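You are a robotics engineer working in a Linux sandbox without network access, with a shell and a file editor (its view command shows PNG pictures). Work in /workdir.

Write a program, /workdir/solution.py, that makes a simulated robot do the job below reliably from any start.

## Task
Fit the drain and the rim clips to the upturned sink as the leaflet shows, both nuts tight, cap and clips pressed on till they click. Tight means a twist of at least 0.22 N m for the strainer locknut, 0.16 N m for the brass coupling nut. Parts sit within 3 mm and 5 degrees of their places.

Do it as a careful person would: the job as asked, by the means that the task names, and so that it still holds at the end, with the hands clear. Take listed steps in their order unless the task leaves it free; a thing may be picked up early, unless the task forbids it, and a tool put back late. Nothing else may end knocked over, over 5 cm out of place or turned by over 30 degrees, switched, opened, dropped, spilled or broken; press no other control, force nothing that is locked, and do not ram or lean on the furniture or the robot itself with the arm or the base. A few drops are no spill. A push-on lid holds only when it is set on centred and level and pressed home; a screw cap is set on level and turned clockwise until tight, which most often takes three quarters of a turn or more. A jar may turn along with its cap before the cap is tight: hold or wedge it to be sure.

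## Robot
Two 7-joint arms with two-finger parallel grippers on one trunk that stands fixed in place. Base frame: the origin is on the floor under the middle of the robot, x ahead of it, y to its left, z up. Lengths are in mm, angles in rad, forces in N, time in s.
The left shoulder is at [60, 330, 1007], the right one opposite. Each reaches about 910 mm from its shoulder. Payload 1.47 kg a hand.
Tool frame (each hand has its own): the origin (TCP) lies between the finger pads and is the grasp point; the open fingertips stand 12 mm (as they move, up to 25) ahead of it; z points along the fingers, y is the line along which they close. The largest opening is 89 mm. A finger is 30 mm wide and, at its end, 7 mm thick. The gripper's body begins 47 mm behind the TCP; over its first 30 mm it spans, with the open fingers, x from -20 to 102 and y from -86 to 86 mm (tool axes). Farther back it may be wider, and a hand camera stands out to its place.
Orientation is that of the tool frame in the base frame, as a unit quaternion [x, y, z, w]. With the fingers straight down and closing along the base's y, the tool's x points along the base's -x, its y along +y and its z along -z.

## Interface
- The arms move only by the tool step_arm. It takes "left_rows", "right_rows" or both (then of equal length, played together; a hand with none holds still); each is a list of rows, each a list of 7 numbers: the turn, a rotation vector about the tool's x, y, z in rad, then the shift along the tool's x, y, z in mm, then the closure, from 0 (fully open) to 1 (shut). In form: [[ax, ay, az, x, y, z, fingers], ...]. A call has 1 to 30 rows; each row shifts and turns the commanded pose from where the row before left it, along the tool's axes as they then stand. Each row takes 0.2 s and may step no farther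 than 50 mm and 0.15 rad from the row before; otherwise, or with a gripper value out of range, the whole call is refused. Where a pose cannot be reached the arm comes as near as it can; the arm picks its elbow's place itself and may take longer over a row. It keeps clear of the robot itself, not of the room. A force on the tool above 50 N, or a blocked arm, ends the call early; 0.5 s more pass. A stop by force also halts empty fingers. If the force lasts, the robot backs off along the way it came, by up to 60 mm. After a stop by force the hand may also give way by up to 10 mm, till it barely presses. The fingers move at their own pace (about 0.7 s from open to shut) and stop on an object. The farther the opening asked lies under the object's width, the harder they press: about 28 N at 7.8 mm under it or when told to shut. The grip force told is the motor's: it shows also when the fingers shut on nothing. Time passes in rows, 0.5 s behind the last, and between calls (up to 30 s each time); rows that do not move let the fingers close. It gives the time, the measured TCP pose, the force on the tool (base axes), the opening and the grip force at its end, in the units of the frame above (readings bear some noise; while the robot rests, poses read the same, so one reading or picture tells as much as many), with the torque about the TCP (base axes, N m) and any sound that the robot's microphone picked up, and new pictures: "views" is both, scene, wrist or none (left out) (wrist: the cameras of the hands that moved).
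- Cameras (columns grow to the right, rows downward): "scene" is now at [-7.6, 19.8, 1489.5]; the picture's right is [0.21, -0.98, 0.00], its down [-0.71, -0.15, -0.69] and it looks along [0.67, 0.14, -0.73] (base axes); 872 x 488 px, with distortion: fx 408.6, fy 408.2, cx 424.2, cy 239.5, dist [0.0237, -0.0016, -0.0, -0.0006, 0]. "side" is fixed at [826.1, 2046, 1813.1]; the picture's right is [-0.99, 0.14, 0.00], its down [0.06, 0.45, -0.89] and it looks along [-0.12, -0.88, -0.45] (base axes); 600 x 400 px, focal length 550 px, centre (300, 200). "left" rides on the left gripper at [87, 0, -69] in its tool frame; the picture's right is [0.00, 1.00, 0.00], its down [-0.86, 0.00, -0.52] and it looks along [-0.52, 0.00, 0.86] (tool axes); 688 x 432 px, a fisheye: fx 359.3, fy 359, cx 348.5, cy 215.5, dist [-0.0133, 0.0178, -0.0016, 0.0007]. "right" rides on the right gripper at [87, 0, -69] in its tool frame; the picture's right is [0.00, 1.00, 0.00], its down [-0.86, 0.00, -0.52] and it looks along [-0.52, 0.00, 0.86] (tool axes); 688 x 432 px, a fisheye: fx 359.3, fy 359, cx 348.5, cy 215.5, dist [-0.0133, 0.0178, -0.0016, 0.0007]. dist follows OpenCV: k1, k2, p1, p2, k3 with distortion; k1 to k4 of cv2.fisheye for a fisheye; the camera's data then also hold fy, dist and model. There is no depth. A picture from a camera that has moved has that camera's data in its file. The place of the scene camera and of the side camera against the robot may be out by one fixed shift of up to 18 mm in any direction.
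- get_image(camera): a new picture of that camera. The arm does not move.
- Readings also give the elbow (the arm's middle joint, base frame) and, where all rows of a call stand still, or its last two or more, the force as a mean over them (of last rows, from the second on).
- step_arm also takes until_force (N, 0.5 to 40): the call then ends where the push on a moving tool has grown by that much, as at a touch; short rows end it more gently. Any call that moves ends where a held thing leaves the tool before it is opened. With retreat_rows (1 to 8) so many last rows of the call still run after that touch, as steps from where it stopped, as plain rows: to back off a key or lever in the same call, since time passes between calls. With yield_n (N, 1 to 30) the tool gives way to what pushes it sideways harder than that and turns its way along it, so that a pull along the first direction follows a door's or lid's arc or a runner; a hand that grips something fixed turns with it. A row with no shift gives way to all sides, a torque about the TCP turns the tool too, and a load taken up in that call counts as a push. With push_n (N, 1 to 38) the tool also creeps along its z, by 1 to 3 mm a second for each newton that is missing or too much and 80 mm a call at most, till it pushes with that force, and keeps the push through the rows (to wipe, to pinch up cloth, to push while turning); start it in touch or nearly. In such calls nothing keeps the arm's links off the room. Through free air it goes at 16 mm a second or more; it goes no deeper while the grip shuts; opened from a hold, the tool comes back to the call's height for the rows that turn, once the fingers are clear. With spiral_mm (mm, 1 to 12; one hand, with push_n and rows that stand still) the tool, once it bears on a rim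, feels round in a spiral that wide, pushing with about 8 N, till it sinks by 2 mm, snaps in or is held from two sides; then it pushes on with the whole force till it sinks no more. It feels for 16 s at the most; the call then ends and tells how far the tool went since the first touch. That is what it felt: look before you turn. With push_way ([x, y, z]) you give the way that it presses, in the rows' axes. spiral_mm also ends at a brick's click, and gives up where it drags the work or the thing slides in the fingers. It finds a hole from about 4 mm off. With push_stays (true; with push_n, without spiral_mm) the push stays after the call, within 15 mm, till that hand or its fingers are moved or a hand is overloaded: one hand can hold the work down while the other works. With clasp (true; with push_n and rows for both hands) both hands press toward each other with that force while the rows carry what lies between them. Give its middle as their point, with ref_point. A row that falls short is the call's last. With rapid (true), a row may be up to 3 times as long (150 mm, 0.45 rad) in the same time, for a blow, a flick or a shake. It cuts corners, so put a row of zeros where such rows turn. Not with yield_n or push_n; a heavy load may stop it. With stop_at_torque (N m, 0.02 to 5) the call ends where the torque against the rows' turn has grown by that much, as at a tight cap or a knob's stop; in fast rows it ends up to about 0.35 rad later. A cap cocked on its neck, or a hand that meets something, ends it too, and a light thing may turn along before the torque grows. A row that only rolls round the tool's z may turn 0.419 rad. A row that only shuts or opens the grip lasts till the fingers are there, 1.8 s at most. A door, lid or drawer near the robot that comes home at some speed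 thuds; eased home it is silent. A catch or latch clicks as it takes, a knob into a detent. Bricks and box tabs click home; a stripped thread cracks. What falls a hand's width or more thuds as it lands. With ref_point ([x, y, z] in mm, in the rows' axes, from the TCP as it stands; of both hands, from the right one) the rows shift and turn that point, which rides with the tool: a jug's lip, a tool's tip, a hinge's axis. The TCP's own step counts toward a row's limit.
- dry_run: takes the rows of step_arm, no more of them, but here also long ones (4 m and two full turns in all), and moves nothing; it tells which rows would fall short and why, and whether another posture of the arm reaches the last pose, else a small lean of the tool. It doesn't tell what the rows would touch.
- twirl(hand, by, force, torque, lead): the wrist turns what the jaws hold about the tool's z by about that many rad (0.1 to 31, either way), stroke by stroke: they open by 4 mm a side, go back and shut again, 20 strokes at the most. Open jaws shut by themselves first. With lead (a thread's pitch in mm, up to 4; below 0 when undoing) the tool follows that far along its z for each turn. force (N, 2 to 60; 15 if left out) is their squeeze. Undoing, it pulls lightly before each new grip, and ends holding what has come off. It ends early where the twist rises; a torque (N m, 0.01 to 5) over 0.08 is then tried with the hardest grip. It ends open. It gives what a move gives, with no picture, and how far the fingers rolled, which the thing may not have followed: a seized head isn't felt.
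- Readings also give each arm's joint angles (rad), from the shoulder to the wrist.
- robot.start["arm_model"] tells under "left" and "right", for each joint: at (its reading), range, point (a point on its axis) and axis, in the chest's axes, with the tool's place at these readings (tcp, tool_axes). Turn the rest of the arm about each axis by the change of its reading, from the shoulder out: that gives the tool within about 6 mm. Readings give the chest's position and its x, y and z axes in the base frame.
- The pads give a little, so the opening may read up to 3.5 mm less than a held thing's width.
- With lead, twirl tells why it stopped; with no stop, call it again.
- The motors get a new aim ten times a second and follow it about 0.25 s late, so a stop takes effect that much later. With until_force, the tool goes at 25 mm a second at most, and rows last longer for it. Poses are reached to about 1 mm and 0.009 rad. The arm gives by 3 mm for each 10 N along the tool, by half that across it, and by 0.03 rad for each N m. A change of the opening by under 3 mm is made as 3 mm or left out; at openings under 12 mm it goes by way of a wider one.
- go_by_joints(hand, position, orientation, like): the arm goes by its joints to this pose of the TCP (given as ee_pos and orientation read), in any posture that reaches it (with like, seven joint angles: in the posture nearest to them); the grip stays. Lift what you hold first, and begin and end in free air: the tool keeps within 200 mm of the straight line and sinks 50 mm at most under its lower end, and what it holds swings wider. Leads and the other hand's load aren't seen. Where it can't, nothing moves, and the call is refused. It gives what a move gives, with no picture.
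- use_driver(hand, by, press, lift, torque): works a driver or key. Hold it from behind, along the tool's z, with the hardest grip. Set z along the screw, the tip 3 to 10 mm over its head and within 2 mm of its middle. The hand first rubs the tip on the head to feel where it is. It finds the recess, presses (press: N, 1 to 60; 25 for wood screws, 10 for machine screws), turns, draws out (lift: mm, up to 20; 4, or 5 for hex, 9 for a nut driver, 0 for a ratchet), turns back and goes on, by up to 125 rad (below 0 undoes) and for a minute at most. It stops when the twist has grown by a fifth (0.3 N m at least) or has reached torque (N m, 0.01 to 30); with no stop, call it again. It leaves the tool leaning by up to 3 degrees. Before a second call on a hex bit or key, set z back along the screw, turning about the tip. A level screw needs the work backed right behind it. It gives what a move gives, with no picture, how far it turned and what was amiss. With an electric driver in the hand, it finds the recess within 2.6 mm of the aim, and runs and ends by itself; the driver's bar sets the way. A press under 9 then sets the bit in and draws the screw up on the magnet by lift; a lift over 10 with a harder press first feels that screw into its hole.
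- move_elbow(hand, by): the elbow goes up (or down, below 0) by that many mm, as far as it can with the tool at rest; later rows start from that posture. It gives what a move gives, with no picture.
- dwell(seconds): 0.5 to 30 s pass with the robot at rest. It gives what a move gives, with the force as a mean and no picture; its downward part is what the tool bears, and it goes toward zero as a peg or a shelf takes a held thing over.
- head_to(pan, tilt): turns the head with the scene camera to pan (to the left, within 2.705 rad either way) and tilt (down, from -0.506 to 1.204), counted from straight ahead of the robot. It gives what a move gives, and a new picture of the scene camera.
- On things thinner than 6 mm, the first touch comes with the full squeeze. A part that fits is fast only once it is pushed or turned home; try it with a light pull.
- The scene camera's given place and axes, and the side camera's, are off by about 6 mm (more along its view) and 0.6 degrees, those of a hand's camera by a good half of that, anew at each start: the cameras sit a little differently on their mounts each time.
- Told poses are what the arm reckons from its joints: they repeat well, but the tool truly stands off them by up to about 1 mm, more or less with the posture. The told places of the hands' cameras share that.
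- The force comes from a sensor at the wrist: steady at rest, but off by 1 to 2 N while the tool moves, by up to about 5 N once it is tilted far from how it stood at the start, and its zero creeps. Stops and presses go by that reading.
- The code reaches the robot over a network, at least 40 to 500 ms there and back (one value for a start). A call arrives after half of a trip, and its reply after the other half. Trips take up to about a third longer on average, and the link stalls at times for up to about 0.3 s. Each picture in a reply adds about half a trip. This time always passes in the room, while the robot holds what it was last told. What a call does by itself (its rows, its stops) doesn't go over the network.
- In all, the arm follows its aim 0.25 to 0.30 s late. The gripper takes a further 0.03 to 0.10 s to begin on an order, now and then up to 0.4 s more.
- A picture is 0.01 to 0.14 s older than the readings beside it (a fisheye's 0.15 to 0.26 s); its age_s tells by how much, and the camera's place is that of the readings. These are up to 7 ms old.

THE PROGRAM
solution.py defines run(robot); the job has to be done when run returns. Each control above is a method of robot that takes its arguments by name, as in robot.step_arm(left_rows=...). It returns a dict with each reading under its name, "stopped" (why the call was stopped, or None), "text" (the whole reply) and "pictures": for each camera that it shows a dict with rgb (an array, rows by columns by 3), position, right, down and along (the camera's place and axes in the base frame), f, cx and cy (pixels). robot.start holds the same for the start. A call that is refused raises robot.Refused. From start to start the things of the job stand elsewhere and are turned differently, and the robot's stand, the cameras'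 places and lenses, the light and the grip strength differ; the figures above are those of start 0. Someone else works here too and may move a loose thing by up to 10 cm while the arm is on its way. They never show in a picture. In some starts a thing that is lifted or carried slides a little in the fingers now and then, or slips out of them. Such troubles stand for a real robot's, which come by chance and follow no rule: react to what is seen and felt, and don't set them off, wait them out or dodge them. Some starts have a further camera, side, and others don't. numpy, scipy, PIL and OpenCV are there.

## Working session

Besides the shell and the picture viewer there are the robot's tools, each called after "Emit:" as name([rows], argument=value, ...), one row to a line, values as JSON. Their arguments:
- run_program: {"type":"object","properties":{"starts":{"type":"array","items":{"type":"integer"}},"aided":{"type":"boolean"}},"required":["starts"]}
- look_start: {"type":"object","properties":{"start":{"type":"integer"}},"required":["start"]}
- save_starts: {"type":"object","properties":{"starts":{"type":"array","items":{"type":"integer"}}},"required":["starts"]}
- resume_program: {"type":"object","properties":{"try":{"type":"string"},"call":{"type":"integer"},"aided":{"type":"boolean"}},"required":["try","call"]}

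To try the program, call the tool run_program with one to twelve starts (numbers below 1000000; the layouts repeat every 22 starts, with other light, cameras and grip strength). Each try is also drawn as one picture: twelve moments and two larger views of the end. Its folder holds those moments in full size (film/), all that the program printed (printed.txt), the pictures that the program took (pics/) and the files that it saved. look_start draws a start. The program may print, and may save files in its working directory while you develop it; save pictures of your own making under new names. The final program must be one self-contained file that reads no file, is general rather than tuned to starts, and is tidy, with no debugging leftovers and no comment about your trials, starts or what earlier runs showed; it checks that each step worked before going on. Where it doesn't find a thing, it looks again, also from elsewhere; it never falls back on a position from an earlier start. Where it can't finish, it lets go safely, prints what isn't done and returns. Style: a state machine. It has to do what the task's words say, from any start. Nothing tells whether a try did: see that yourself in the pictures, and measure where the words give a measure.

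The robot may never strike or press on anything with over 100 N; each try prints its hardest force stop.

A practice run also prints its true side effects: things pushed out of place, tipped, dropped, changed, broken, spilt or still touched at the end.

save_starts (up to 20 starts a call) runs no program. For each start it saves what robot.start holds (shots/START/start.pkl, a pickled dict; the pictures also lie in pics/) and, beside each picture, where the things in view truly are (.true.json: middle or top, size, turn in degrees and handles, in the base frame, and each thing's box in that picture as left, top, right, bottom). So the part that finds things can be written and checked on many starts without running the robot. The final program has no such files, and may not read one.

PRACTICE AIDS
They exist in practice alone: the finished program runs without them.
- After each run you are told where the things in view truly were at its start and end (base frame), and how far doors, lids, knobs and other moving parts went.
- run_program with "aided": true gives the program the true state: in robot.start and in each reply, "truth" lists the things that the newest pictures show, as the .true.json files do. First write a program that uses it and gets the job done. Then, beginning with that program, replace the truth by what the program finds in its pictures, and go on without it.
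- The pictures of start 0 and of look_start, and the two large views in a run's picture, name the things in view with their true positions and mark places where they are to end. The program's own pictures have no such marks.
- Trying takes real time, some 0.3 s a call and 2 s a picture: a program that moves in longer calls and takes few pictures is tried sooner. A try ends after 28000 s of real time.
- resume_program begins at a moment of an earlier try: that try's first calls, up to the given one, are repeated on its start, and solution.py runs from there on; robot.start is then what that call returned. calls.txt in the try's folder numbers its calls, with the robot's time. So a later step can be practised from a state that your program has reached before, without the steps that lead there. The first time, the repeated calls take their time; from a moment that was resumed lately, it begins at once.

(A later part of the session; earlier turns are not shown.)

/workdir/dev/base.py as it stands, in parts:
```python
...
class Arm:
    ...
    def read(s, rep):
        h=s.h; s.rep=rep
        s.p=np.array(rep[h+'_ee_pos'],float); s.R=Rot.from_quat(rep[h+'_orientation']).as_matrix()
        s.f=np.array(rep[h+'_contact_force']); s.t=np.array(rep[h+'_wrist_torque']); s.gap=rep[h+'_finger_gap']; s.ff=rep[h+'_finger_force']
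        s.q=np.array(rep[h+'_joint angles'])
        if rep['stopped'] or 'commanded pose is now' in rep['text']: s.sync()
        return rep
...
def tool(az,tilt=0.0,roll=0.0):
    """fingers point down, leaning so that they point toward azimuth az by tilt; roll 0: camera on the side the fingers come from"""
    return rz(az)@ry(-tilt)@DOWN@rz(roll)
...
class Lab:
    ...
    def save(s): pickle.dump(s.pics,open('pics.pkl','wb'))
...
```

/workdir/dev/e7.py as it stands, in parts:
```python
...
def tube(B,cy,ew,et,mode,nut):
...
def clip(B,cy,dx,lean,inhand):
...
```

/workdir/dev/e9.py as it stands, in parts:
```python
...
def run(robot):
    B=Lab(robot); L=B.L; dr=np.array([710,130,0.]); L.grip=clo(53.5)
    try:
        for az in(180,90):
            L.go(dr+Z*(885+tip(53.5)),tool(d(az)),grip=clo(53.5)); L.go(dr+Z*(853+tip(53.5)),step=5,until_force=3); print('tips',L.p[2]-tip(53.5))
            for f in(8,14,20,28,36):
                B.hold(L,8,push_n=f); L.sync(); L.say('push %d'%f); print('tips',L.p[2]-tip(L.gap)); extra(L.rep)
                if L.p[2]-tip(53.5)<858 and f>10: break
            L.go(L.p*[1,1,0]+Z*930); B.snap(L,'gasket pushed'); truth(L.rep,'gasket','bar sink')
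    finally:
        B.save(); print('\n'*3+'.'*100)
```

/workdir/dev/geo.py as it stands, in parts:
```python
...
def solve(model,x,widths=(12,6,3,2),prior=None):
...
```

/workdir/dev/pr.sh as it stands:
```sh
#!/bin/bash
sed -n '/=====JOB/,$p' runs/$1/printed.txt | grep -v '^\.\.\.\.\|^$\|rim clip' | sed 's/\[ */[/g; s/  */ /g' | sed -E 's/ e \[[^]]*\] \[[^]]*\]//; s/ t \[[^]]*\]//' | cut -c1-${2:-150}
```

View /tmp/a.png

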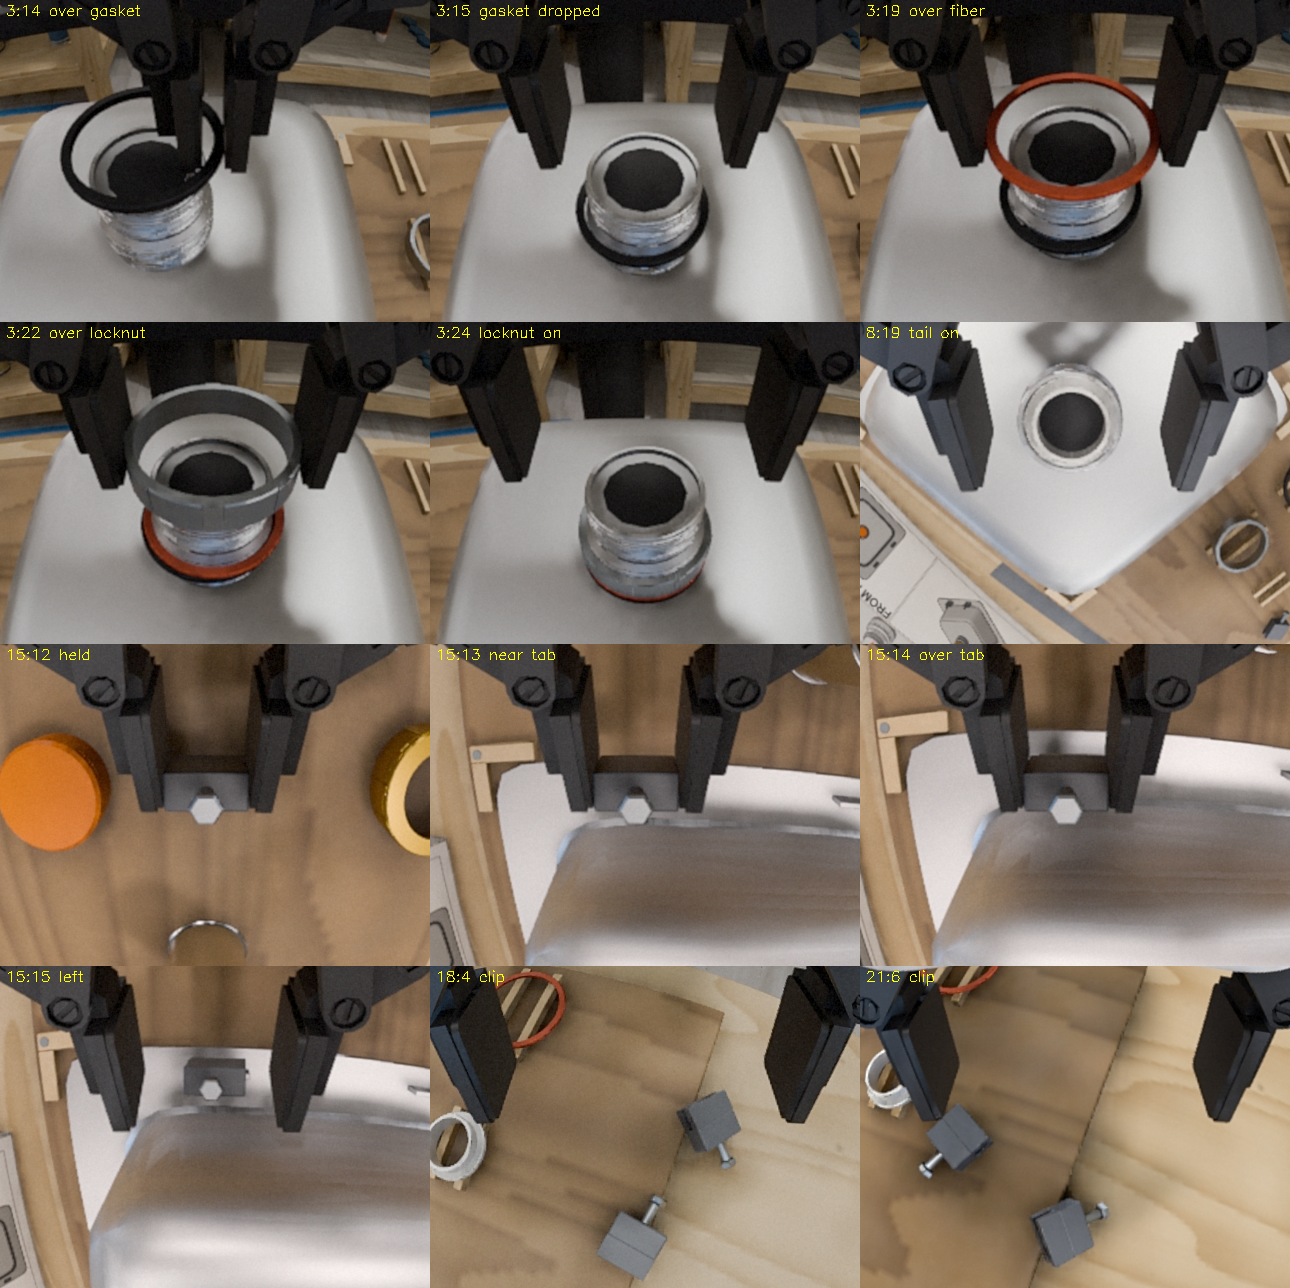

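```bash
mkdir -p /workdir/src; cd /workdir/src; cat > s1.py <<'E'
"""Fits the drain and the rim clips to an upturned sink, in the leaflet's order.

Parts are found by fitting their outlines to the pictures of the hand cameras.
A state machine (class Job) fetches each one, sets it on, fastens and checks it.
Lengths are in mm, forces in N, angles in rad unless a name or a note says degrees.
"""
from dataclasses import dataclass, field
from itertools import product

import cv2
import numpy as np
from numpy.lib.stride_tricks import sliding_window_view
from scipy.ndimage import gaussian_filter1d
from scipy.spatial.transform import Rotation

X, Y, Z = np.eye(3)
DEG = np.pi / 180


# ---------------------------------------------------------------- poses

def turn(vector):
    """The rotation matrix of a rotation vector."""
    return cv2.Rodrigues(np.asarray(vector, float))[0]


def turn_of(matrix):
    return Rotation.from_matrix(matrix[:3, :3]).as_rotvec()


def pose(place=(0, 0, 0), axes=None):
    result = np.eye(4)
    result[:3, 3] = place
    if axes is not None:
        result[:3, :3] = axes
    return result


def inverse(at):
    return pose(-at[:3, :3].T @ at[:3, 3], at[:3, :3].T)


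def apply(at, points):
    return np.asarray(points, float) @ at[:3, :3].T + at[:3, 3]


def shifted(at, by):
    return pose(at[:3, 3] + by, at[:3, :3])


def turned(at, vector, pivot):
    spin = turn(vector)
    return pose(pivot + spin @ (at[:3, 3] - pivot), spin @ at[:3, :3])


def length(vector):
    return float(np.linalg.norm(vector))


def unit(vectors):
    return vectors / (np.linalg.norm(vectors, axis=-1, keepdims=True) + 1e-9)


def wrap(angle):
    return (angle + np.pi) % (2 * np.pi) - np.pi


def slant(at):
    """The angle between a pose's z and the vertical."""
    return float(np.arccos(np.clip(at[2, 2], -1, 1)))


def tool_axes(heading, tilt, lean=0.0):
    """Fingers down and the camera toward heading; tilt raises the fingers that way."""
    return turn(heading * Z) @ turn(lean * X) @ turn(-tilt * Y) @ np.diag([1.0, -1.0, -1.0])


def tool_angles(at):
    """The heading, tilt and lean that tool_axes takes."""
    heading, lean = np.arctan2(at[0, 1], -at[1, 1]), np.arcsin(np.clip(-at[2, 1], -1, 1))
    fingers = (turn(heading * Z) @ turn(lean * X)).T @ at[:3, 2]
    return np.array([heading, np.arctan2(fingers[0], -fingers[2]), lean])


# ---------------------------------------------------------------- solids

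GRAZE = 0.15    # a line of sight that cuts a solid by less than this still passes


def spaced(low, high, step):
    return np.linspace(low, high, int(np.ceil((high - low) / step)) + 1)


def span(eye, rays, low, high):
    """Where rays enter and leave a slab, as shares of their length."""
    rays = np.where(np.abs(rays) < 1e-9, 1e-9, rays)
    first, second = (low + GRAZE - eye) / rays, (high - GRAZE - eye) / rays
    return np.minimum(first, second), np.maximum(first, second)


class Box:
    def __init__(self, low, high, rounded=0.0):
        self.low, self.high = np.minimum(low, high) * 1.0, np.maximum(low, high) * 1.0
        self.rounded = rounded

    def distance(self, points):
        out = np.maximum(self.low - points, points - self.high) + self.rounded
        return (np.linalg.norm(np.maximum(out, 0), axis=-1)
                + np.minimum(out.max(-1), 0) - self.rounded)

    def hides(self, eye, points):
        enter, leave = span(eye, points - eye, self.low, self.high)
        return np.maximum(enter.max(-1), 0) < np.minimum(leave.min(-1), 1)

    def skin(self, step):
        axes = [spaced(low, high, step) for low, high in zip(self.low, self.high)]
        grid = np.stack(np.meshgrid(*axes), -1).reshape(-1, 3)
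        return grid[((grid == self.low) | (grid == self.high)).any(1)]

    def edges(self, step):
        corners = [np.array(c) for c in product(*zip(self.low, self.high))]
        return [line(a, b, step) for a, b in product(corners, corners)
                if (a != b).sum() == 1 and (a <= b).all()]


class Tube:
    """A ring or, with no bore, a cylinder about z."""

    def __init__(self, bore, radius, foot, top):
        self.bore, self.radius, self.foot, self.top = bore, radius, foot, top

    def distance(self, points):
        r = np.hypot(points[..., 0], points[..., 1])
        across = np.maximum(r - self.radius, self.bore - r) if self.bore else r - self.radius
        along = np.maximum(self.foot - points[..., 2], points[..., 2] - self.top)
        return (np.hypot(np.maximum(across, 0), np.maximum(along, 0))
                + np.minimum(np.maximum(across, along), 0))

    def hides(self, eye, points):
        rays = points - eye
        enter, leave = span(eye[2], rays[:, 2], self.foot, self.top)
        enter, leave, flat = np.maximum(enter, 0), np.minimum(leave, 1), rays[:, :2]
        nearest = np.clip(-(flat @ eye[:2]) / ((flat ** 2).sum(1) + 1e-9), enter, leave)
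        r = np.linalg.norm(eye[:2] + np.stack([nearest, enter, leave])[..., None] * flat, axis=-1)
        return (enter < leave) & (r[0] < self.radius - GRAZE) & (r.max(0) > self.bore + GRAZE)

    def skin(self, step):
        return np.concatenate([circle(self.radius, z, step)[:, :3]
                               for z in spaced(self.foot, self.top, step)])

    def flanks(self, eye, step):
        """The two lines along which the side is seen edge on."""
        half = np.arccos(min(1.0, self.radius / (length(eye[:2]) + 1e-9)))
        angles = np.arctan2(eye[1], eye[0]) + np.array([-half, half]) if half else []
        feet = [self.radius * np.array([np.cos(a), np.sin(a), 0]) for a in angles]
        return [line(f + self.foot * Z, f + self.top * Z, step) for f in feet]


def line(start, end, step):
    """Outline points are rows of a place and a tangent."""
    start, way = np.asarray(start, float), np.subtract(end, start)
    count = max(1, round(length(way) / step))
    shares = (np.arange(count)[:, None] + 0.5) / count
    return np.hstack([start + shares * way, np.tile(unit(way), (count, 1))])


def circle(radius, z, step):
    count = 4 * max(2, round(np.pi * radius / step / 2))
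    angle = np.arange(count) * 2 * np.pi / count
    cos, sin, zero = np.cos(angle), np.sin(angle), 0 * angle
    return np.stack([radius * cos, radius * sin, zero + z, -sin, cos, zero], 1)


class Shape:
    """Solids, the edges that show in a picture, and points of a known colour."""

    def __init__(self, solids, edges=(), flanked=(), colours=None):
        self.solids, self.edges, self.flanked = list(solids), list(edges), list(flanked)
        self.colours = colours or {}

    def distance(self, points):
        return np.min([solid.distance(points) for solid in self.solids], axis=0)

    def hides(self, eye, points):
        return np.any([solid.hides(eye, points) for solid in self.solids], axis=0)

    def outline(self, eye):
        flanks = [side for tube in self.flanked for side in tube.flanks(eye, 2.5)]
        return np.concatenate(self.edges + flanks)


def clearance(points, things):
    """The distance of points from the nearest of some (shape, pose) pairs."""
    return np.min([shape.distance(apply(inverse(at), points)) for shape, at in things], axis=0)


# ---------------------------------------------------------------- the gripper

WIDEST = 88.8
CAMERA_PLACE = np.array([86.6, 0.0, -69.4])
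CAMERA_AXES = np.array([[0, 1, 0], [-0.8566, 0, -0.516], [-0.516, 0, 0.8566]]).T
PAD_HALF, PAD_THICK, PAD_LONG = 15.0, 7.7, 26.0


def tip_of(gap):
    """How far the fingertips stand ahead of the TCP at an opening."""
    return float(np.sqrt(55 ** 2 - (gap / 2 - 8.3) ** 2) - 29.8)


def finger_boxes(gap):
    tip, inner = tip_of(gap), gap / 2
    return [Box([-PAD_HALF, side * inner, tip - back], [PAD_HALF, side * (inner + thick), tip - front])
            for side in (1, -1) for thick, front, back in ((PAD_THICK, 0, 18), (14, 18, 40))]


def body_boxes(gap):
    half = gap / 2 + 41
    return [Box([-16, -half + 8, -47], [16, half - 8, tip_of(gap) - 40]),
            Box([-20, -half, -77], [40, half, -47]), Box([40, -35, -95], [102, 35, -47])]


def gripper_points(gap):
    """Points on the fingers, and points on the body and the wrist, in the tool frame."""
    body = [box.skin(20) for box in body_boxes(gap)] + [Tube(0, 52, -260, -77).skin(30)]
    return np.concatenate([box.skin(5) for box in finger_boxes(gap)]), np.concatenate(body)


def finger_outline(gap):
    """The edges of the fingertips that stand out against the room."""
    tip, half, edges = tip_of(gap) - 1.1, 14.77, []
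    for side in (1, -1):
        inner, outer = side * (gap / 2 + 0.29), side * (gap / 2 + 7.91)
        for start, end, step in (([-half, inner, tip - 28], [-half, inner, tip - 4], 2),
                                 ([4 - half, inner, tip], [half - 4, inner, tip], 2),
                                 ([half, inner + 2 * side, tip], [half, outer - side, tip], 1),
                                 ([half, outer, tip - 2], [half, outer, tip - 10], 1.4)):
            edges.append(line(start, end, step) * [1, 1, 1, side, side, side])
    return np.concatenate(edges)


# ---------------------------------------------------------------- the kit

# Heights are counted from the board's top, places from the middle of the sink.
BOARD_TOP, BOARD_THICK, BOARD_HALF = 752.0, 12.0, (165.0, 430.0)
FLANGE_HALF, FLANGE_TOP, BASIN_TOP = 147.0, 3.0, 100.0
THREAD_TOP, SEAT, DRAIN_TOP = 123.0, 142.0, 145.0
TABS = [np.array([x, y, FLANGE_TOP]) for y in (134.0, -134.0) for x in (60.0, -60.0)]


def tab_box(place):
    return Box(place - [16, 1.5, 0], place + [16, 1.5, 12])


def bench_shape():
    """The bench, the board, its rails for the rings and its brackets for the sink."""
    solids = [Box([-190, -800, -60], [500, 640, -BOARD_THICK]),
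              Box([-BOARD_HALF[0], -BOARD_HALF[1], -60], [*BOARD_HALF, 0])]
    for (x, y, half), side in product(((-120, 215, 33), (-120, 307, 33), (-25, 215, 33),
                                       (-25, 307, 25)), (12, -12)):
        solids.append(Box([x - half, y + side - 3, -20], [x + half, y + side + 3, 8]))
    for corner in product((1, -1), (1, -1), (1,)):
        solids += [Box(np.multiply(corner, low), np.multiply(corner, [160, 160, 10]))
                   for low in ([150, 118, -20], [118, 150, -20])]
    return Shape(solids)


def sink_shape():
    half, top = FLANGE_HALF, FLANGE_TOP
    drain = [Tube(16, 25.3, BASIN_TOP - 20, THREAD_TOP), Tube(16, 23, THREAD_TOP - 5, SEAT),
             Tube(21, 23, SEAT - 5, DRAIN_TOP)]
    solids = [Box([-half, -half, -20], [half, half, top]),
              Box([-110, -110, -40], [110, 110, BASIN_TOP], 14)] + drain + [tab_box(t) for t in TABS]
    corners = [np.array([x, y, top]) for x, y in ((half, half), (-half, half),
                                                  (-half, -half), (half, -half))]
    rim = [line(a + 0.1 * (b - a), b + 0.1 * (a - b), 4)
           for a, b in zip(corners, corners[1:] + corners[:1])]
    mouth = [circle(16, SEAT + 1, 1.5), circle(21, DRAIN_TOP, 2.5), circle(23, DRAIN_TOP, 2.5)]
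    return Shape(solids, rim + mouth)


BENCH, SINK = bench_shape(), sink_shape()
LEAFLET = Shape([Box([235, -260, -20], [400, 260, 260])])


def round_shape(tubes, circles, colours, flanked=None):
    """colours names, for each colour, circles that lie in faces of that colour."""
    patches = {name: np.concatenate([circle(r, z, 7)[:, :3] for r, z in rings])
               for name, rings in colours.items()}
    return Shape(tubes, [circle(r, z, 2.5) for r, z in circles],
                 tubes if flanked is None else flanked, patches)


def ring_shape(bore, radius, height, colour):
    middle = (bore + radius) / 2
    faces = [(middle, 0), (middle, height), (bore, height / 2), (radius, height / 2)]
    return round_shape([Tube(bore, radius, 0, height)], product((bore, radius), (0, height)),
                       {colour: faces})


def clip_shape():
    body, shank, head = Box([-14, -7, 0], [14, 7, 26]), Tube(0, 2.5, 26, 38), Tube(0, 4.9, 38, 42)
    faces = body.skin(7)
    faces = faces[((faces == body.low) | (faces == body.high)).sum(1) == 1]
    screw = np.concatenate([circle(2.5, z, 2)[:, :3] for z in (29, 32, 35)])
    return Shape([body, shank, head], body.edges(2.5) + [circle(4.9, z, 2) for z in (38, 42)],
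                 [shank, head], {"slate": faces, "steel": screw})


@dataclass(eq=False)
class Kind:
    """A kind of part: what it looks like, how it may lie, and where it belongs."""
    name: str
    shape: Shape
    hand: str                # the hand on whose side it is laid out
    home: float              # the height of its foot once it is fitted
    entry: float             # the height of its foot where it meets what it goes onto
    rests: tuple = (0,)      # how far it may be tipped over when it lies loose, in degrees
    is_round: bool = True
    skin: np.ndarray = field(init=False)

    def __post_init__(self):
        self.skin = np.concatenate([solid.skin(5) for solid in self.shape.solids])
        self.height = self.skin[:, 2].max()
        self.radius = np.hypot(self.skin[:, 0], self.skin[:, 1]).max()
        self.middle = Z * self.height / 2


GASKET = Kind("rubber gasket", ring_shape(26, 30, 4, "black"), "left", 100, 145)
FIBRE = Kind("fibre ring", ring_shape(26, 30, 2, "red"), "left", 104, 145)
LOCKNUT = Kind("locknut", ring_shape(25.5, 29.3, 13, "steel"), "left", 106, 145)
WASHER = Kind("flanged washer", round_shape(
    [Tube(14.5, 20.5, 0, 3), Tube(14.5, 16.7, 0, 12)],
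    [(14.5, 0), (20.5, 0), (20.5, 3), (14.5, 12), (16.7, 12)],
    {"steel": [(17.5, 0), (18.6, 3), (15.6, 12), (16.7, 7)]}), "left", 142, 145, (0, 180))
TAILPIECE = Kind("tailpiece", round_shape(
    [Tube(17, 19, 0, 75), Tube(17, 20.5, 0, 2)],
    [(17, 0), (20.5, 0), (17, 75), (19, 75)],
    {"steel": [(18, 75), (18.7, 0)], "dim": [(17, z) for z in (10, 24, 38, 52, 66)]}),
    "right", 146, 154, (0, 90, 180))
BRASS_NUT = Kind("coupling nut", round_shape(
    [Tube(23.3, 27.3, 0, 17), Tube(19.3, 27.3, 15, 17)],
    [(23.3, 0), (27.3, 0), (19.3, 17), (27.3, 17)],
    {"brass": [(21.5, 17), (25, 17), (25.3, 0), (27.3, 8)]}), "right", 134, 221, (0, 90, 180))
CAP = Kind("cap", round_shape(
    [Tube(19.5, 22.3, 0, 17), Tube(0, 22.3, 13, 17)],
    [(19.5, 0), (22.3, 0), (22.3, 17)],
    {"orange": [(6, 17), (13, 17), (19, 17), (21, 0), (22.3, 8), (10, 13)]}),
    "right", 208, 221, (0, 90, 180))
CLIP = Kind("rim clip", clip_shape(), "", FLANGE_TOP, 15, (0, 90), is_round=False)
DRAIN_PARTS = [GASKET, FIBRE, LOCKNUT, WASHER, TAILPIECE, BRASS_NUT, CAP]
E
cat > s2.py <<'E'


# ---------------------------------------------------------------- pictures

# Ranges of brightness, red over green and green over blue: logarithms, against the wood's.
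COLOURS = {"black": ((-9, -0.55), (-0.4, 0.15), (-0.6, 0.15)),
           "red": ((-0.9, 0.4), (0.25, 9), (-0.3, 0.5)),
           "orange": ((-0.8, 0.8), (0.18, 9), (0.0, 9)),
           "brass": ((-1.0, 0.9), (-0.13, 0.18), (0.12, 9)),
           "steel": ((-0.8, 9), (-0.35, -0.08), (-0.6, -0.15)),
           "slate": ((-1.0, 0.15), (-0.35, -0.08), (-0.6, -0.15)),
           "dim": ((-9, -0.25), (-0.4, 0.3), (-0.6, 0.5))}
SOFTNESS = (0.15, 0.06, 0.08)
BINS = 8    # edge directions told apart


class View:
    """One picture of a hand's fisheye camera, with the place it was taken from."""

    def __init__(self, picture, tool, gap, mount):
        self.picture, self.tool, self.gap = picture, tool, gap
        self.image = picture["rgb"].astype(np.float32)
        self.size = np.array(self.image.shape[1::-1])
        self.focal = np.array([picture["f"], picture.get("fy", picture["f"])])
        self.centre = np.array([picture["cx"], picture["cy"]])
        self.gripper = (Shape(finger_boxes(gap - 1) + finger_boxes(gap + 2) + body_boxes(gap)[:1]), tool)
        self.maps = {}
        self.set_mount(mount)

    def set_mount(self, mount):
        self.eye = apply(self.tool, CAMERA_PLACE + mount[:3])
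        self.axes = self.tool[:3, :3] @ turn(mount[3:]) @ CAMERA_AXES

    def bend(self, angle):
        k, square = self.picture["dist"], angle ** 2
        return 1 + square * (k[0] + square * (k[1] + square * (k[2] + square * k[3])))

    def project(self, points):
        local = (points - self.eye) @ self.axes
        radius = np.hypot(local[..., 0], local[..., 1]) + 1e-9
        angle = np.minimum(np.arctan2(radius, local[..., 2]), 1.5)
        return local[..., :2] * (angle * self.bend(angle) / radius)[..., None] * self.focal + self.centre

    def ray(self, pixel):
        offset = (pixel - self.centre) / self.focal
        angle = length(offset)
        for _ in range(4):
            angle = length(offset) / self.bend(angle)
        return self.axes @ np.append(unit(offset) * np.sin(angle), np.cos(angle))

    def sees(self, points, things):
        pixels = self.project(points)
        seen = ((pixels > 6) & (pixels < self.size - 7)).all(-1)
        for shape, at in [self.gripper, *things]:
            back = inverse(at)
            seen &= ~shape.hides(apply(back, self.eye), apply(back, points))
        return seen

    def outline(self, shape, at, others=()):
        """The points of a shape's outline that are in sight, and their tangents."""
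        rows = shape.outline(apply(inverse(at), self.eye))
        points, tangents = apply(at, rows[:, :3]), rows[:, 3:] @ at[:3, :3].T
        seen = self.sees(points, [(shape, at), *others])
        seen &= np.linalg.norm(np.cross(tangents, unit(points - self.eye)), axis=1) > 0.3
        return points[seen], tangents[seen]

    def patches(self, shape, at, others=()):
        """For each colour, the points in sight that should show it."""
        for name, points in shape.colours.items():
            points = apply(at, points)
            yield name, points[self.sees(points, [(shape, at), *others])]

    def normals(self, points, tangents):
        pixels = self.project(points)
        along = unit(self.project(points + 0.1 * tangents) - pixels)
        return pixels, along @ np.array([[0, -1], [1, 0]])

    def edges_near(self, points, tangents, width, rising=False):
        """The nearest clear edge across each point: its pixel, the normal and its contrast."""
        pixels, normals = self.normals(points, tangents)
        steps = np.arange(-width - 2, width + 2.01, 0.5)
        across = pixels[:, None] + steps[:, None] * normals[:, None]
        profile = 0
        for along in (-1, 0, 1):
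            at = (across + along * normals[:, None, ::-1] * [-1, 1]).astype(np.float32)
            profile = profile + cv2.remap(self.image, at[..., 0], at[..., 1], cv2.INTER_LINEAR) / 3
        slope = 2 * gaussian_filter1d(profile, 1.4, axis=1, order=1)
        slope = slope.mean(2) if rising else np.sqrt((slope ** 2).mean(2))
        before, here, after = slope[:, 3:-5], slope[:, 4:-4], slope[:, 5:-3]
        peaks = here * (here >= before) * (here >= after)
        best = np.arange(len(points)), (peaks * np.exp(-0.5 * (steps[4:-4] / width) ** 2)).argmax(1)
        curve = np.minimum(before[best] - 2 * here[best] + after[best], -1e-6)
        offset = steps[4 + best[1]] + 0.25 * np.clip((before[best] - after[best]) / curve, -2, 2)
        contrast = peaks[best] / np.sqrt(profile.mean(2)[best[0], best[1] + 4] + 12)
        return pixels + offset[:, None] * normals, normals, np.clip(contrast / 0.45 - 0.25, 0, 1)

    def colour(self, name):
        """For each pixel, how well it fits a colour."""
        if "tones" not in self.maps:
            red, green, blue = np.log(cv2.GaussianBlur(self.image, (0, 0), 0.8) + 12).transpose(2, 0, 1)
            tones = np.stack([(red + green + blue) / 3, red - green, green - blue], -1)
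            warm = tones[(tones[..., 1] + tones[..., 2] > 0.3) & (tones[..., 0] > 4)]
            self.maps["tones"] = tones - (np.median(warm, 0) if len(warm) else [4.7, 0.2, 0.25])
        if name not in self.maps:
            low, high = np.transpose(COLOURS[name])
            inside = np.minimum(self.maps["tones"] - low, high - self.maps["tones"]) / SOFTNESS
            self.maps[name] = np.clip(0.5 + 0.5 * inside, 0, 1).min(-1).astype(np.float32)
        return self.maps[name]

    def layers(self, scale):
        """Edge strength by direction, then the colours, in a picture shrunk by scale."""
        if scale not in self.maps:
            def shrink(image):
                return cv2.GaussianBlur(image, (0, 0), 0.6 * scale)[::scale, ::scale]
            down, right = np.gradient(np.log(shrink(self.image) + 25), axis=(0, 1))
            slopes = [np.sqrt(((right * np.cos(a) + down * np.sin(a)) ** 2).mean(2))
                      for a in np.arange(BINS) * np.pi / BINS]
            lines = [np.maximum(slopes[i] - slopes[i - BINS // 2], 0) for i in range(BINS)]
            lines = [cv2.GaussianBlur((s ** 2 / (s ** 2 + 0.04 ** 2)).astype(np.float32), (0, 0), 0.6)
                     for s in lines]
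            self.maps[scale] = np.stack(lines + [shrink(self.colour(name)) for name in COLOURS])
        return self.maps[scale]

    def slide(self, shape, at, reach, others=(), normal=Z, scale=None):
        """Moves a shape in a plane, by up to reach, to where it fits best: (score, pose)."""
        points, tangents = self.outline(shape, at, others)
        if len(points) < 12:
            return 0.0, at
        middle = points.mean(0)
        zoom = self.focal[0] / length(middle - self.eye)
        scale = scale or int(np.clip(round(zoom), 1, 3))
        half = int(np.ceil(reach * zoom / scale))
        if (scale, half) not in self.maps:
            padded = np.pad(self.layers(scale), ((0, 0), (half, half), (half, half)))
            self.maps[scale, half] = sliding_window_view(padded, (2 * half + 1,) * 2, (1, 2))
        windows = self.maps[scale, half]

        def total(layer, pixels):
            columns, rows = np.round(pixels / scale).astype(int).T
            return windows[layer, rows, columns].sum(0)
        pixels, normals = self.normals(points, tangents)
        bins = np.round(np.arctan2(normals[:, 1], normals[:, 0]) * BINS / np.pi).astype(int) % BINS
        score = total(bins, pixels) / (len(pixels) + 6)
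        patches = [(BINS + list(COLOURS).index(name), self.project(spots))
                   for name, spots in self.patches(shape, at, others) if len(spots)]
        if patches:
            score *= 0.3 + 0.7 * sum(total(*p) for p in patches) / sum(len(p[1]) for p in patches)
        row, column = np.unravel_index(score.argmax(), score.shape)
        ray = self.ray(self.project(middle) + scale * np.array([column - half, row - half]))
        target = self.eye + ray * ((middle - self.eye) @ normal) / (ray @ normal)
        return float(score.max()), shifted(at, target - middle)

    def support(self, shape, at, others=()):
        """How much of a shape's outline, and of its colour, the picture bears out."""
        points, tangents = self.outline(shape, at, others)
        if len(points) < 8:
            return 0.0, 0.0
        found, _, contrast = self.edges_near(points, tangents, 2.5)
        miss = np.linalg.norm(found - self.project(points), axis=1)
        slack = 0.9 + 0.25 * self.focal[0] / length(points.mean(0) - self.eye)
        tints = [self.colour(name)[tuple(np.round(self.project(spots)).astype(int).T[::-1])]
                 for name, spots in self.patches(shape, at, others) if len(spots)]
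        return (float((contrast * np.exp(-0.5 * (miss / slack) ** 2)).sum() / (len(points) + 4)),
                float(np.concatenate(tints).mean()) if tints else 1.0)

    def score(self, shape, at, others=()):
        edges, colour = self.support(shape, at, others)
        return edges * (0.3 + 0.7 * colour)


def descend(misses, state, spread, weights, scale):
    """Robust Gauss-Newton steps on a state that is expected near zero, within spread."""
    for _ in range(3):
        miss = misses(state)
        slopes = np.stack([(misses(state + 1e-3 * step) - miss) / 1e-3 for step in np.diag(spread)], 1)
        weighted = slopes.T * (weights / (1 + (miss / scale) ** 2))
        state = state - spread * np.linalg.solve(weighted @ slopes + np.eye(len(state)),
                                                 weighted @ miss + state / spread)
    return state


def find_mount(view):
    """How the camera sits on the hand, from where it sees the open fingers."""
    rows = finger_outline(view.gap)
    points, tangents = apply(view.tool, rows[:, :3]), rows[:, 3:] @ view.tool[:3, :3].T
    mount, spread = np.zeros(6), np.array([10, 10, 10, 0.008, 0.008, 0.008])
    for width in (26, 20, 12, 6, 3, 2):
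        view.set_mount(mount)
        found, normals, contrast = view.edges_near(points, tangents, width, rising=True)

        def misses(state):
            view.set_mount(state)
            return ((view.project(points) - found) * normals).sum(1)
        mount = descend(misses, mount, spread, 6 * contrast, max(0.5, width / 5))
    return mount


def refine(views, shape, start, spread, others=(), prior=None, pivot=None, axes=np.eye(3),
           rest=None, widths=(4, 3, 2, 2)):
    """Fits a shape's pose to the edges in some views.

    spread tells how far it may be from prior (or from start): along axes, in mm, and about
    them, in degrees. rest gives a pose's height over what carries it, which should be nil.
    """
    prior = start if prior is None else prior
    pivot = prior[:3, 3] if pivot is None else pivot
    spread = np.multiply(spread, [1, 1, 1, DEG, DEG, DEG])
    change = start @ inverse(prior)
    state = np.concatenate([(apply(change, pivot) - pivot) @ axes, turn_of(change) @ axes])

    def placed(state):
        return shifted(turned(prior, axes @ state[3:], pivot), axes @ state[:3])
    for width in widths:
        at, matches = placed(state), []
        for view in views:
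            points, tangents = view.outline(shape, at, others)
            if len(points):
                matches.append((view, apply(inverse(at), points), *view.edges_near(points, tangents, width)))
        if not matches:
            break

        def misses(state):
            at = placed(state)
            return np.concatenate([((view.project(apply(at, local)) - found) * normals).sum(1)
                                   for view, local, found, normals, _ in matches]
                                  + [[0.1 * rest(at) if rest else 0.0]])
        weights = np.concatenate([0.5 * match[-1] for match in matches] + [[600.0]])
        state = descend(misses, state, spread, weights, width / 3)
    return placed(state)
E
cat > /workdir/dev/lib.py <<'E'
import pickle,glob,time,sys
for n in sorted(glob.glob('/workdir/src/s[0-9].py')): exec(compile(open(n).read(),n,'exec'))
from PIL import Image
np.set_printoptions(precision=2, suppress=True, linewidth=200)
_m={}
def load(s,run='010'):
    D=pickle.load(open(f'/workdir/runs/{run}_start{s}/pics.pkl','rb')); M={}
    for d in D:
        T=pose(d['p'],d['R'])
        if d['hand'] not in M: M[d['hand']]=find_mount(View(d['pic'],T,d['gap'],np.zeros(6)))
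        d['mount']=M[d['hand']]; d['view']=View(d['pic'],T,d['gap'],M[d['hand']])
    return D
NAMES={'gasket':GASKET,'fiber':FIBRE,'locknut':LOCKNUT,'washer':WASHER,'chrome':TAILPIECE,'brass':BRASS_NUT,'cap':CAP,'clip':CLIP}
def kind_of(o):
    for k,v in NAMES.items():
        if k in o['name']: return v
def draw(view,items,at=None,half=60,k=3,others=(),text=''):
    c=view.project(np.asarray(at,float)); x0,y0=int(c[0]-half),int(c[1]-half)
    M=np.array([[k,0,-k*x0+(k-1)/2],[0,k,-k*y0+(k-1)/2]],float); n=int(2*half*k)
    im=cv2.warpAffine(view.picture['rgb'],M,(n,n),flags=cv2.INTER_CUBIC); im=(255*(im/255.)**0.8).astype(np.uint8)
    for (sh,T),col in zip(items,[(0,255,0),(255,0,255),(0,255,255),(255,255,0)]*9):
        P,_=view.outline(sh,T,list(others)+[i for i in items if i[1] is not T])
        for u in (view.project(P)-[x0,y0])*k+(k-1)/2: cv2.circle(im,tuple(np.round(u*16).astype(int)),14,col,-1,cv2.LINE_AA,4)
    im=im[::-1,::-1].copy(); cv2.putText(im,text,(3,12),0,0.42,(255,255,0),1); return im
def tile(ims,cols,out='/tmp/a.png'):
    h=max(i.shape[0] for i in ims); w=max(i.shape[1] for i in ims)
    W=np.zeros((h*((len(ims)+cols-1)//cols),w*cols,3),np.uint8)
    for k,i in enumerate(ims): W[(k//cols)*h:(k//cols)*h+i.shape[0],(k%cols)*w:(k%cols)*w+i.shape[1]]=i
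    Image.fromarray(W).save(out)
STARTS=(0,1,2,3,4,5,7,8,13,15,18,21)
def cy_of(D):
    return [o for o in D[0]['rep']['truth'] if 'bar sink' in o['name']][0]['centre'][1]
E
cd /workdir; cat > /tmp/t1.py <<'E'
exec(open('/workdir/dev/lib.py').read())
old=pickle.load(open('/workdir/dev/mounts.pkl','rb'))
for s in STARTS:
    D=load(s); cy=cy_of(D)
    for d in D[:2]:
        o=[v for k,v in old.items() if f'start{s}/' in k[0] and k[1]==d['hand']][0]
        v=d['view']; out=[]
        for t in d['rep']['truth']:
            k=kind_of(t)
            if k and k is not CLIP and (k.hand==d['hand']):
                T0=pose([*t['centre'][:2],760 if k.hand=='left' else 752])
                sc,T=v.slide(k.shape,shifted(T0,[4,-3,0]),12); T=refine([v],k.shape,T,[5,5,.1,.1,.1,.1])
                out.append(f"{k.name[:4]} {sc:.2f} {np.round(v.support(k.shape,T),2)} {np.round((T-T0)[:2,3],1)}")
        print(s,d['hand'][0],np.round(d['mount']*[1,1,1,1e3,1e3,1e3]-o,1),*out)
E
python3 /tmp/t1.py | sed 's/\[ */[/g; s/  */ /g'
```

```text
0 l [-0.1 0.1 -0.1 0.7 0.9 0.6] rubb 0.72 [0.91 0.95] [-1.6 -0.4] fibr 0.55 [0.92 0.93] [-1.8 -0.2] flan 0.72 [0.76 1. ] [-1.4 -0.8] lock 0.70 [0.8 0.75] [-1.6 -0.7]
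0 r [-0. -0.1 -0. -0.3 0.5 -0.3] tail 0.47 [0.54 0.87] [0.5 0.7] coup 0.85 [0.87 1. ] [0.2 0.5] cap 0.71 [0.7 0.96] [0.1 0.2]
1 l [-0. 0.1 -0. 0.4 0.4 0.4] rubb 0.76 [0.9 0.92] [0.1 1. ] fibr 0.54 [0.92 0.91] [-0.2 0.9] flan 0.74 [0.74 1. ] [0.2 0.8] lock 0.72 [0.82 0.76] [0.1 0.8]
1 r [-0. -0.1 -0.1 -0.8 0.7 -0.8] tail 0.51 [0.6 0.9] [1.2 1.8] coup 0.80 [0.86 0.91] [1.1 1.5] cap 0.63 [0.65 0.82] [0.9 1.3]
2 l [0. 0.1 0. 0.3 -0.2 0.3] rubb 0.66 [0.89 0.92] [2. -0.3] fibr 0.41 [0.91 0.85] [1.7 -0.4] flan 0.64 [0.68 0.96] [1.5 -0.4] lock 0.72 [0.81 0.84] [2.1 -0.4]
2 r [0. -0.1 0.1 -0.3 -0.6 -0.3] tail 0.50 [0.69 0.86] [0.2 1. ] coup 0.70 [0.85 0.82] [0.5 1.1] cap 0.53 [0.73 0.67] [0.4 0.7]
3 l [-0. -0.1 -0. -0.6 0.5 -0.6] rubb 0.70 [0.88 0.9 ] [1.9 0.1] fibr 0.57 [0.93 0.93] [1.4 -0.1] flan 0.76 [0.75 1. ] [1.7 -0. ] lock 0.71 [0.8 0.81] [1.9 -0.3]
3 r [0. -0. 0. -0.4 -0.2 -0.1] tail 0.66 [0.71 0.94] [-0.5 0.7] coup 0.83 [0.84 0.95] [-0.8 0.9] cap 0.74 [0.86 0.87] [-0.7 0.7]
4 l [0.1 -0. 0.1 -0. -0.7 -0.1] rubb 0.77 [0.9 0.96] [0.7 -0.2] fibr 0.53 [0.93 0.89] [0.3 -0. ] flan 0.70 [0.72 0.99] [0.8 -0. ] lock 0.74 [0.84 0.83] [0.7 -0.3]
4 r [-0. -0. -0. -0.1 0.4 -0.1] tail 0.56 [0.69 0.94] [1.4 0.6] coup 0.76 [0.85 0.87] [1.4 0.4] cap 0.59 [0.57 0.76] [1.1 -0. ]
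5 l [-0. 0. -0. -0.1 0.5 0.1] rubb 0.68 [0.92 0.77] [0.6 0.3] fibr 0.50 [0.91 0.87] [0.2 0.9] flan 0.64 [0.74 0.91] [0.6 0.7] lock 0.68 [0.82 0.7 ] [0.6 0.3]
5 r [0. 0.1 0. 0.3 -0.3 0.6] tail 0.57 [0.6 0.89] [-1.3 0.4] coup 0.42 [0.88 0.27] [-1.4 1. ] cap 0.47 [0.71 0.48] [-0.9 1.1]
7 l [0.1 0.3 0.1 1.4 -0.8 1.3] rubb 0.70 [0.9 0.88] [-0.6 1.7] fibr 0.51 [0.92 0.93] [-1. 1.4] flan 0.71 [0.7 1. ] [-1.2 1.5] lock 0.78 [0.82 0.94] [-0.8 1.8]
7 r [-0.1 -0.1 -0.1 -0.5 1.1 -0.5] tail 0.48 [0.66 0.87] [-0.5 0. ] coup 0.84 [0.86 1. ] [-0.6 0. ] cap 0.76 [0.75 0.98] [-1.2 -0.4]
8 l [0. 0.3 0. 1.7 -0.3 1.7] rubb 0.69 [0.89 0.86] [0.8 0.1] fibr 0.52 [0.93 0.92] [0.6 -0.3] flan 0.62 [0.74 0.84] [0.5 -0.2] lock 0.59 [0.77 0.65] [0.6 -0.2]
8 r [0.1 -0. 0.1 -0.1 -0.9 -0.1] tail 0.65 [0.8 0.83] [-0.1 0.6] coup 0.74 [0.84 0.84] [-0.1 0.9] cap 0.59 [0.65 0.89] [-1. 0.4]
13 l [0.2 0.1 0.2 0.5 -2.5 0.6] rubb 0.61 [0.9 0.71] [0.8 2.3] fibr 0.51 [0.94 0.88] [0.5 2. ] flan 0.54 [0.76 0.7 ] [0.7 2.1] lock 0.53 [0.82 0.55] [0.7 1.7]
13 r [-0.1 -0.1 -0.1 -0.3 1.1 -0.3] tail 0.52 [0.72 0.78] [2.7 -0.1] coup 0.57 [0.84 0.64] [2.4 0.7] cap 0.35 [0.64 0.48] [1.4 0.2]
15 l [0.1 0.1 0.1 0.4 -1.1 0.6] rubb 0.72 [0.9 0.91] [-0.1 0.3] fibr 0.57 [0.93 0.89] [-0.4 0.4] flan 0.73 [0.73 1. ] [0.1 0.3] lock 0.70 [0.82 0.79] [-0. 0.1]
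15 r [0.1 -0.1 0.1 -0.6 -1.3 -0.7] tail 0.53 [0.65 0.91] [-1.2 0.1] coup 0.84 [0.86 1. ] [-1.7 0.3] cap 0.71 [0.72 0.96] [-1.9 0.2]
18 l [0. -0.1 0.1 -0.4 -0.6 -0.4] rubb 0.74 [0.9 0.9] [-0.6 -0.2] fibr 0.54 [0.93 0.85] [-0.8 0.1] flan 0.68 [0.73 1. ] [-0.2 -0. ] lock 0.69 [0.81 0.79] [-0.3 -0.5]
18 r [0.1 0.1 0.1 0.4 -0.9 0.4] tail 0.49 [0.65 0.84] [2. 1.8] coup 0.78 [0.86 0.93] [1.9 1.4] cap 0.66 [0.8 0.89] [2.6 1.6]
21 l [-0. 0. -0. 0.2 0.2 0.1] rubb 0.73 [0.88 0.97] [-0.3 0.3] fibr 0.61 [0.93 0.96] [-0.7 0.5] flan 0.69 [0.71 1. ] [-0.6 0.1] lock 0.73 [0.79 0.81] [-0.3 0.1]
21 r [-0. 0.2 -0. 1. 0.1 0.7] tail 0.56 [0.62 0.94] [-1.6 0.3] coup 0.82 [0.84 0.96] [-2.3 0.4] cap 0.75 [0.69 0.97] [-2.3 0. ]
```

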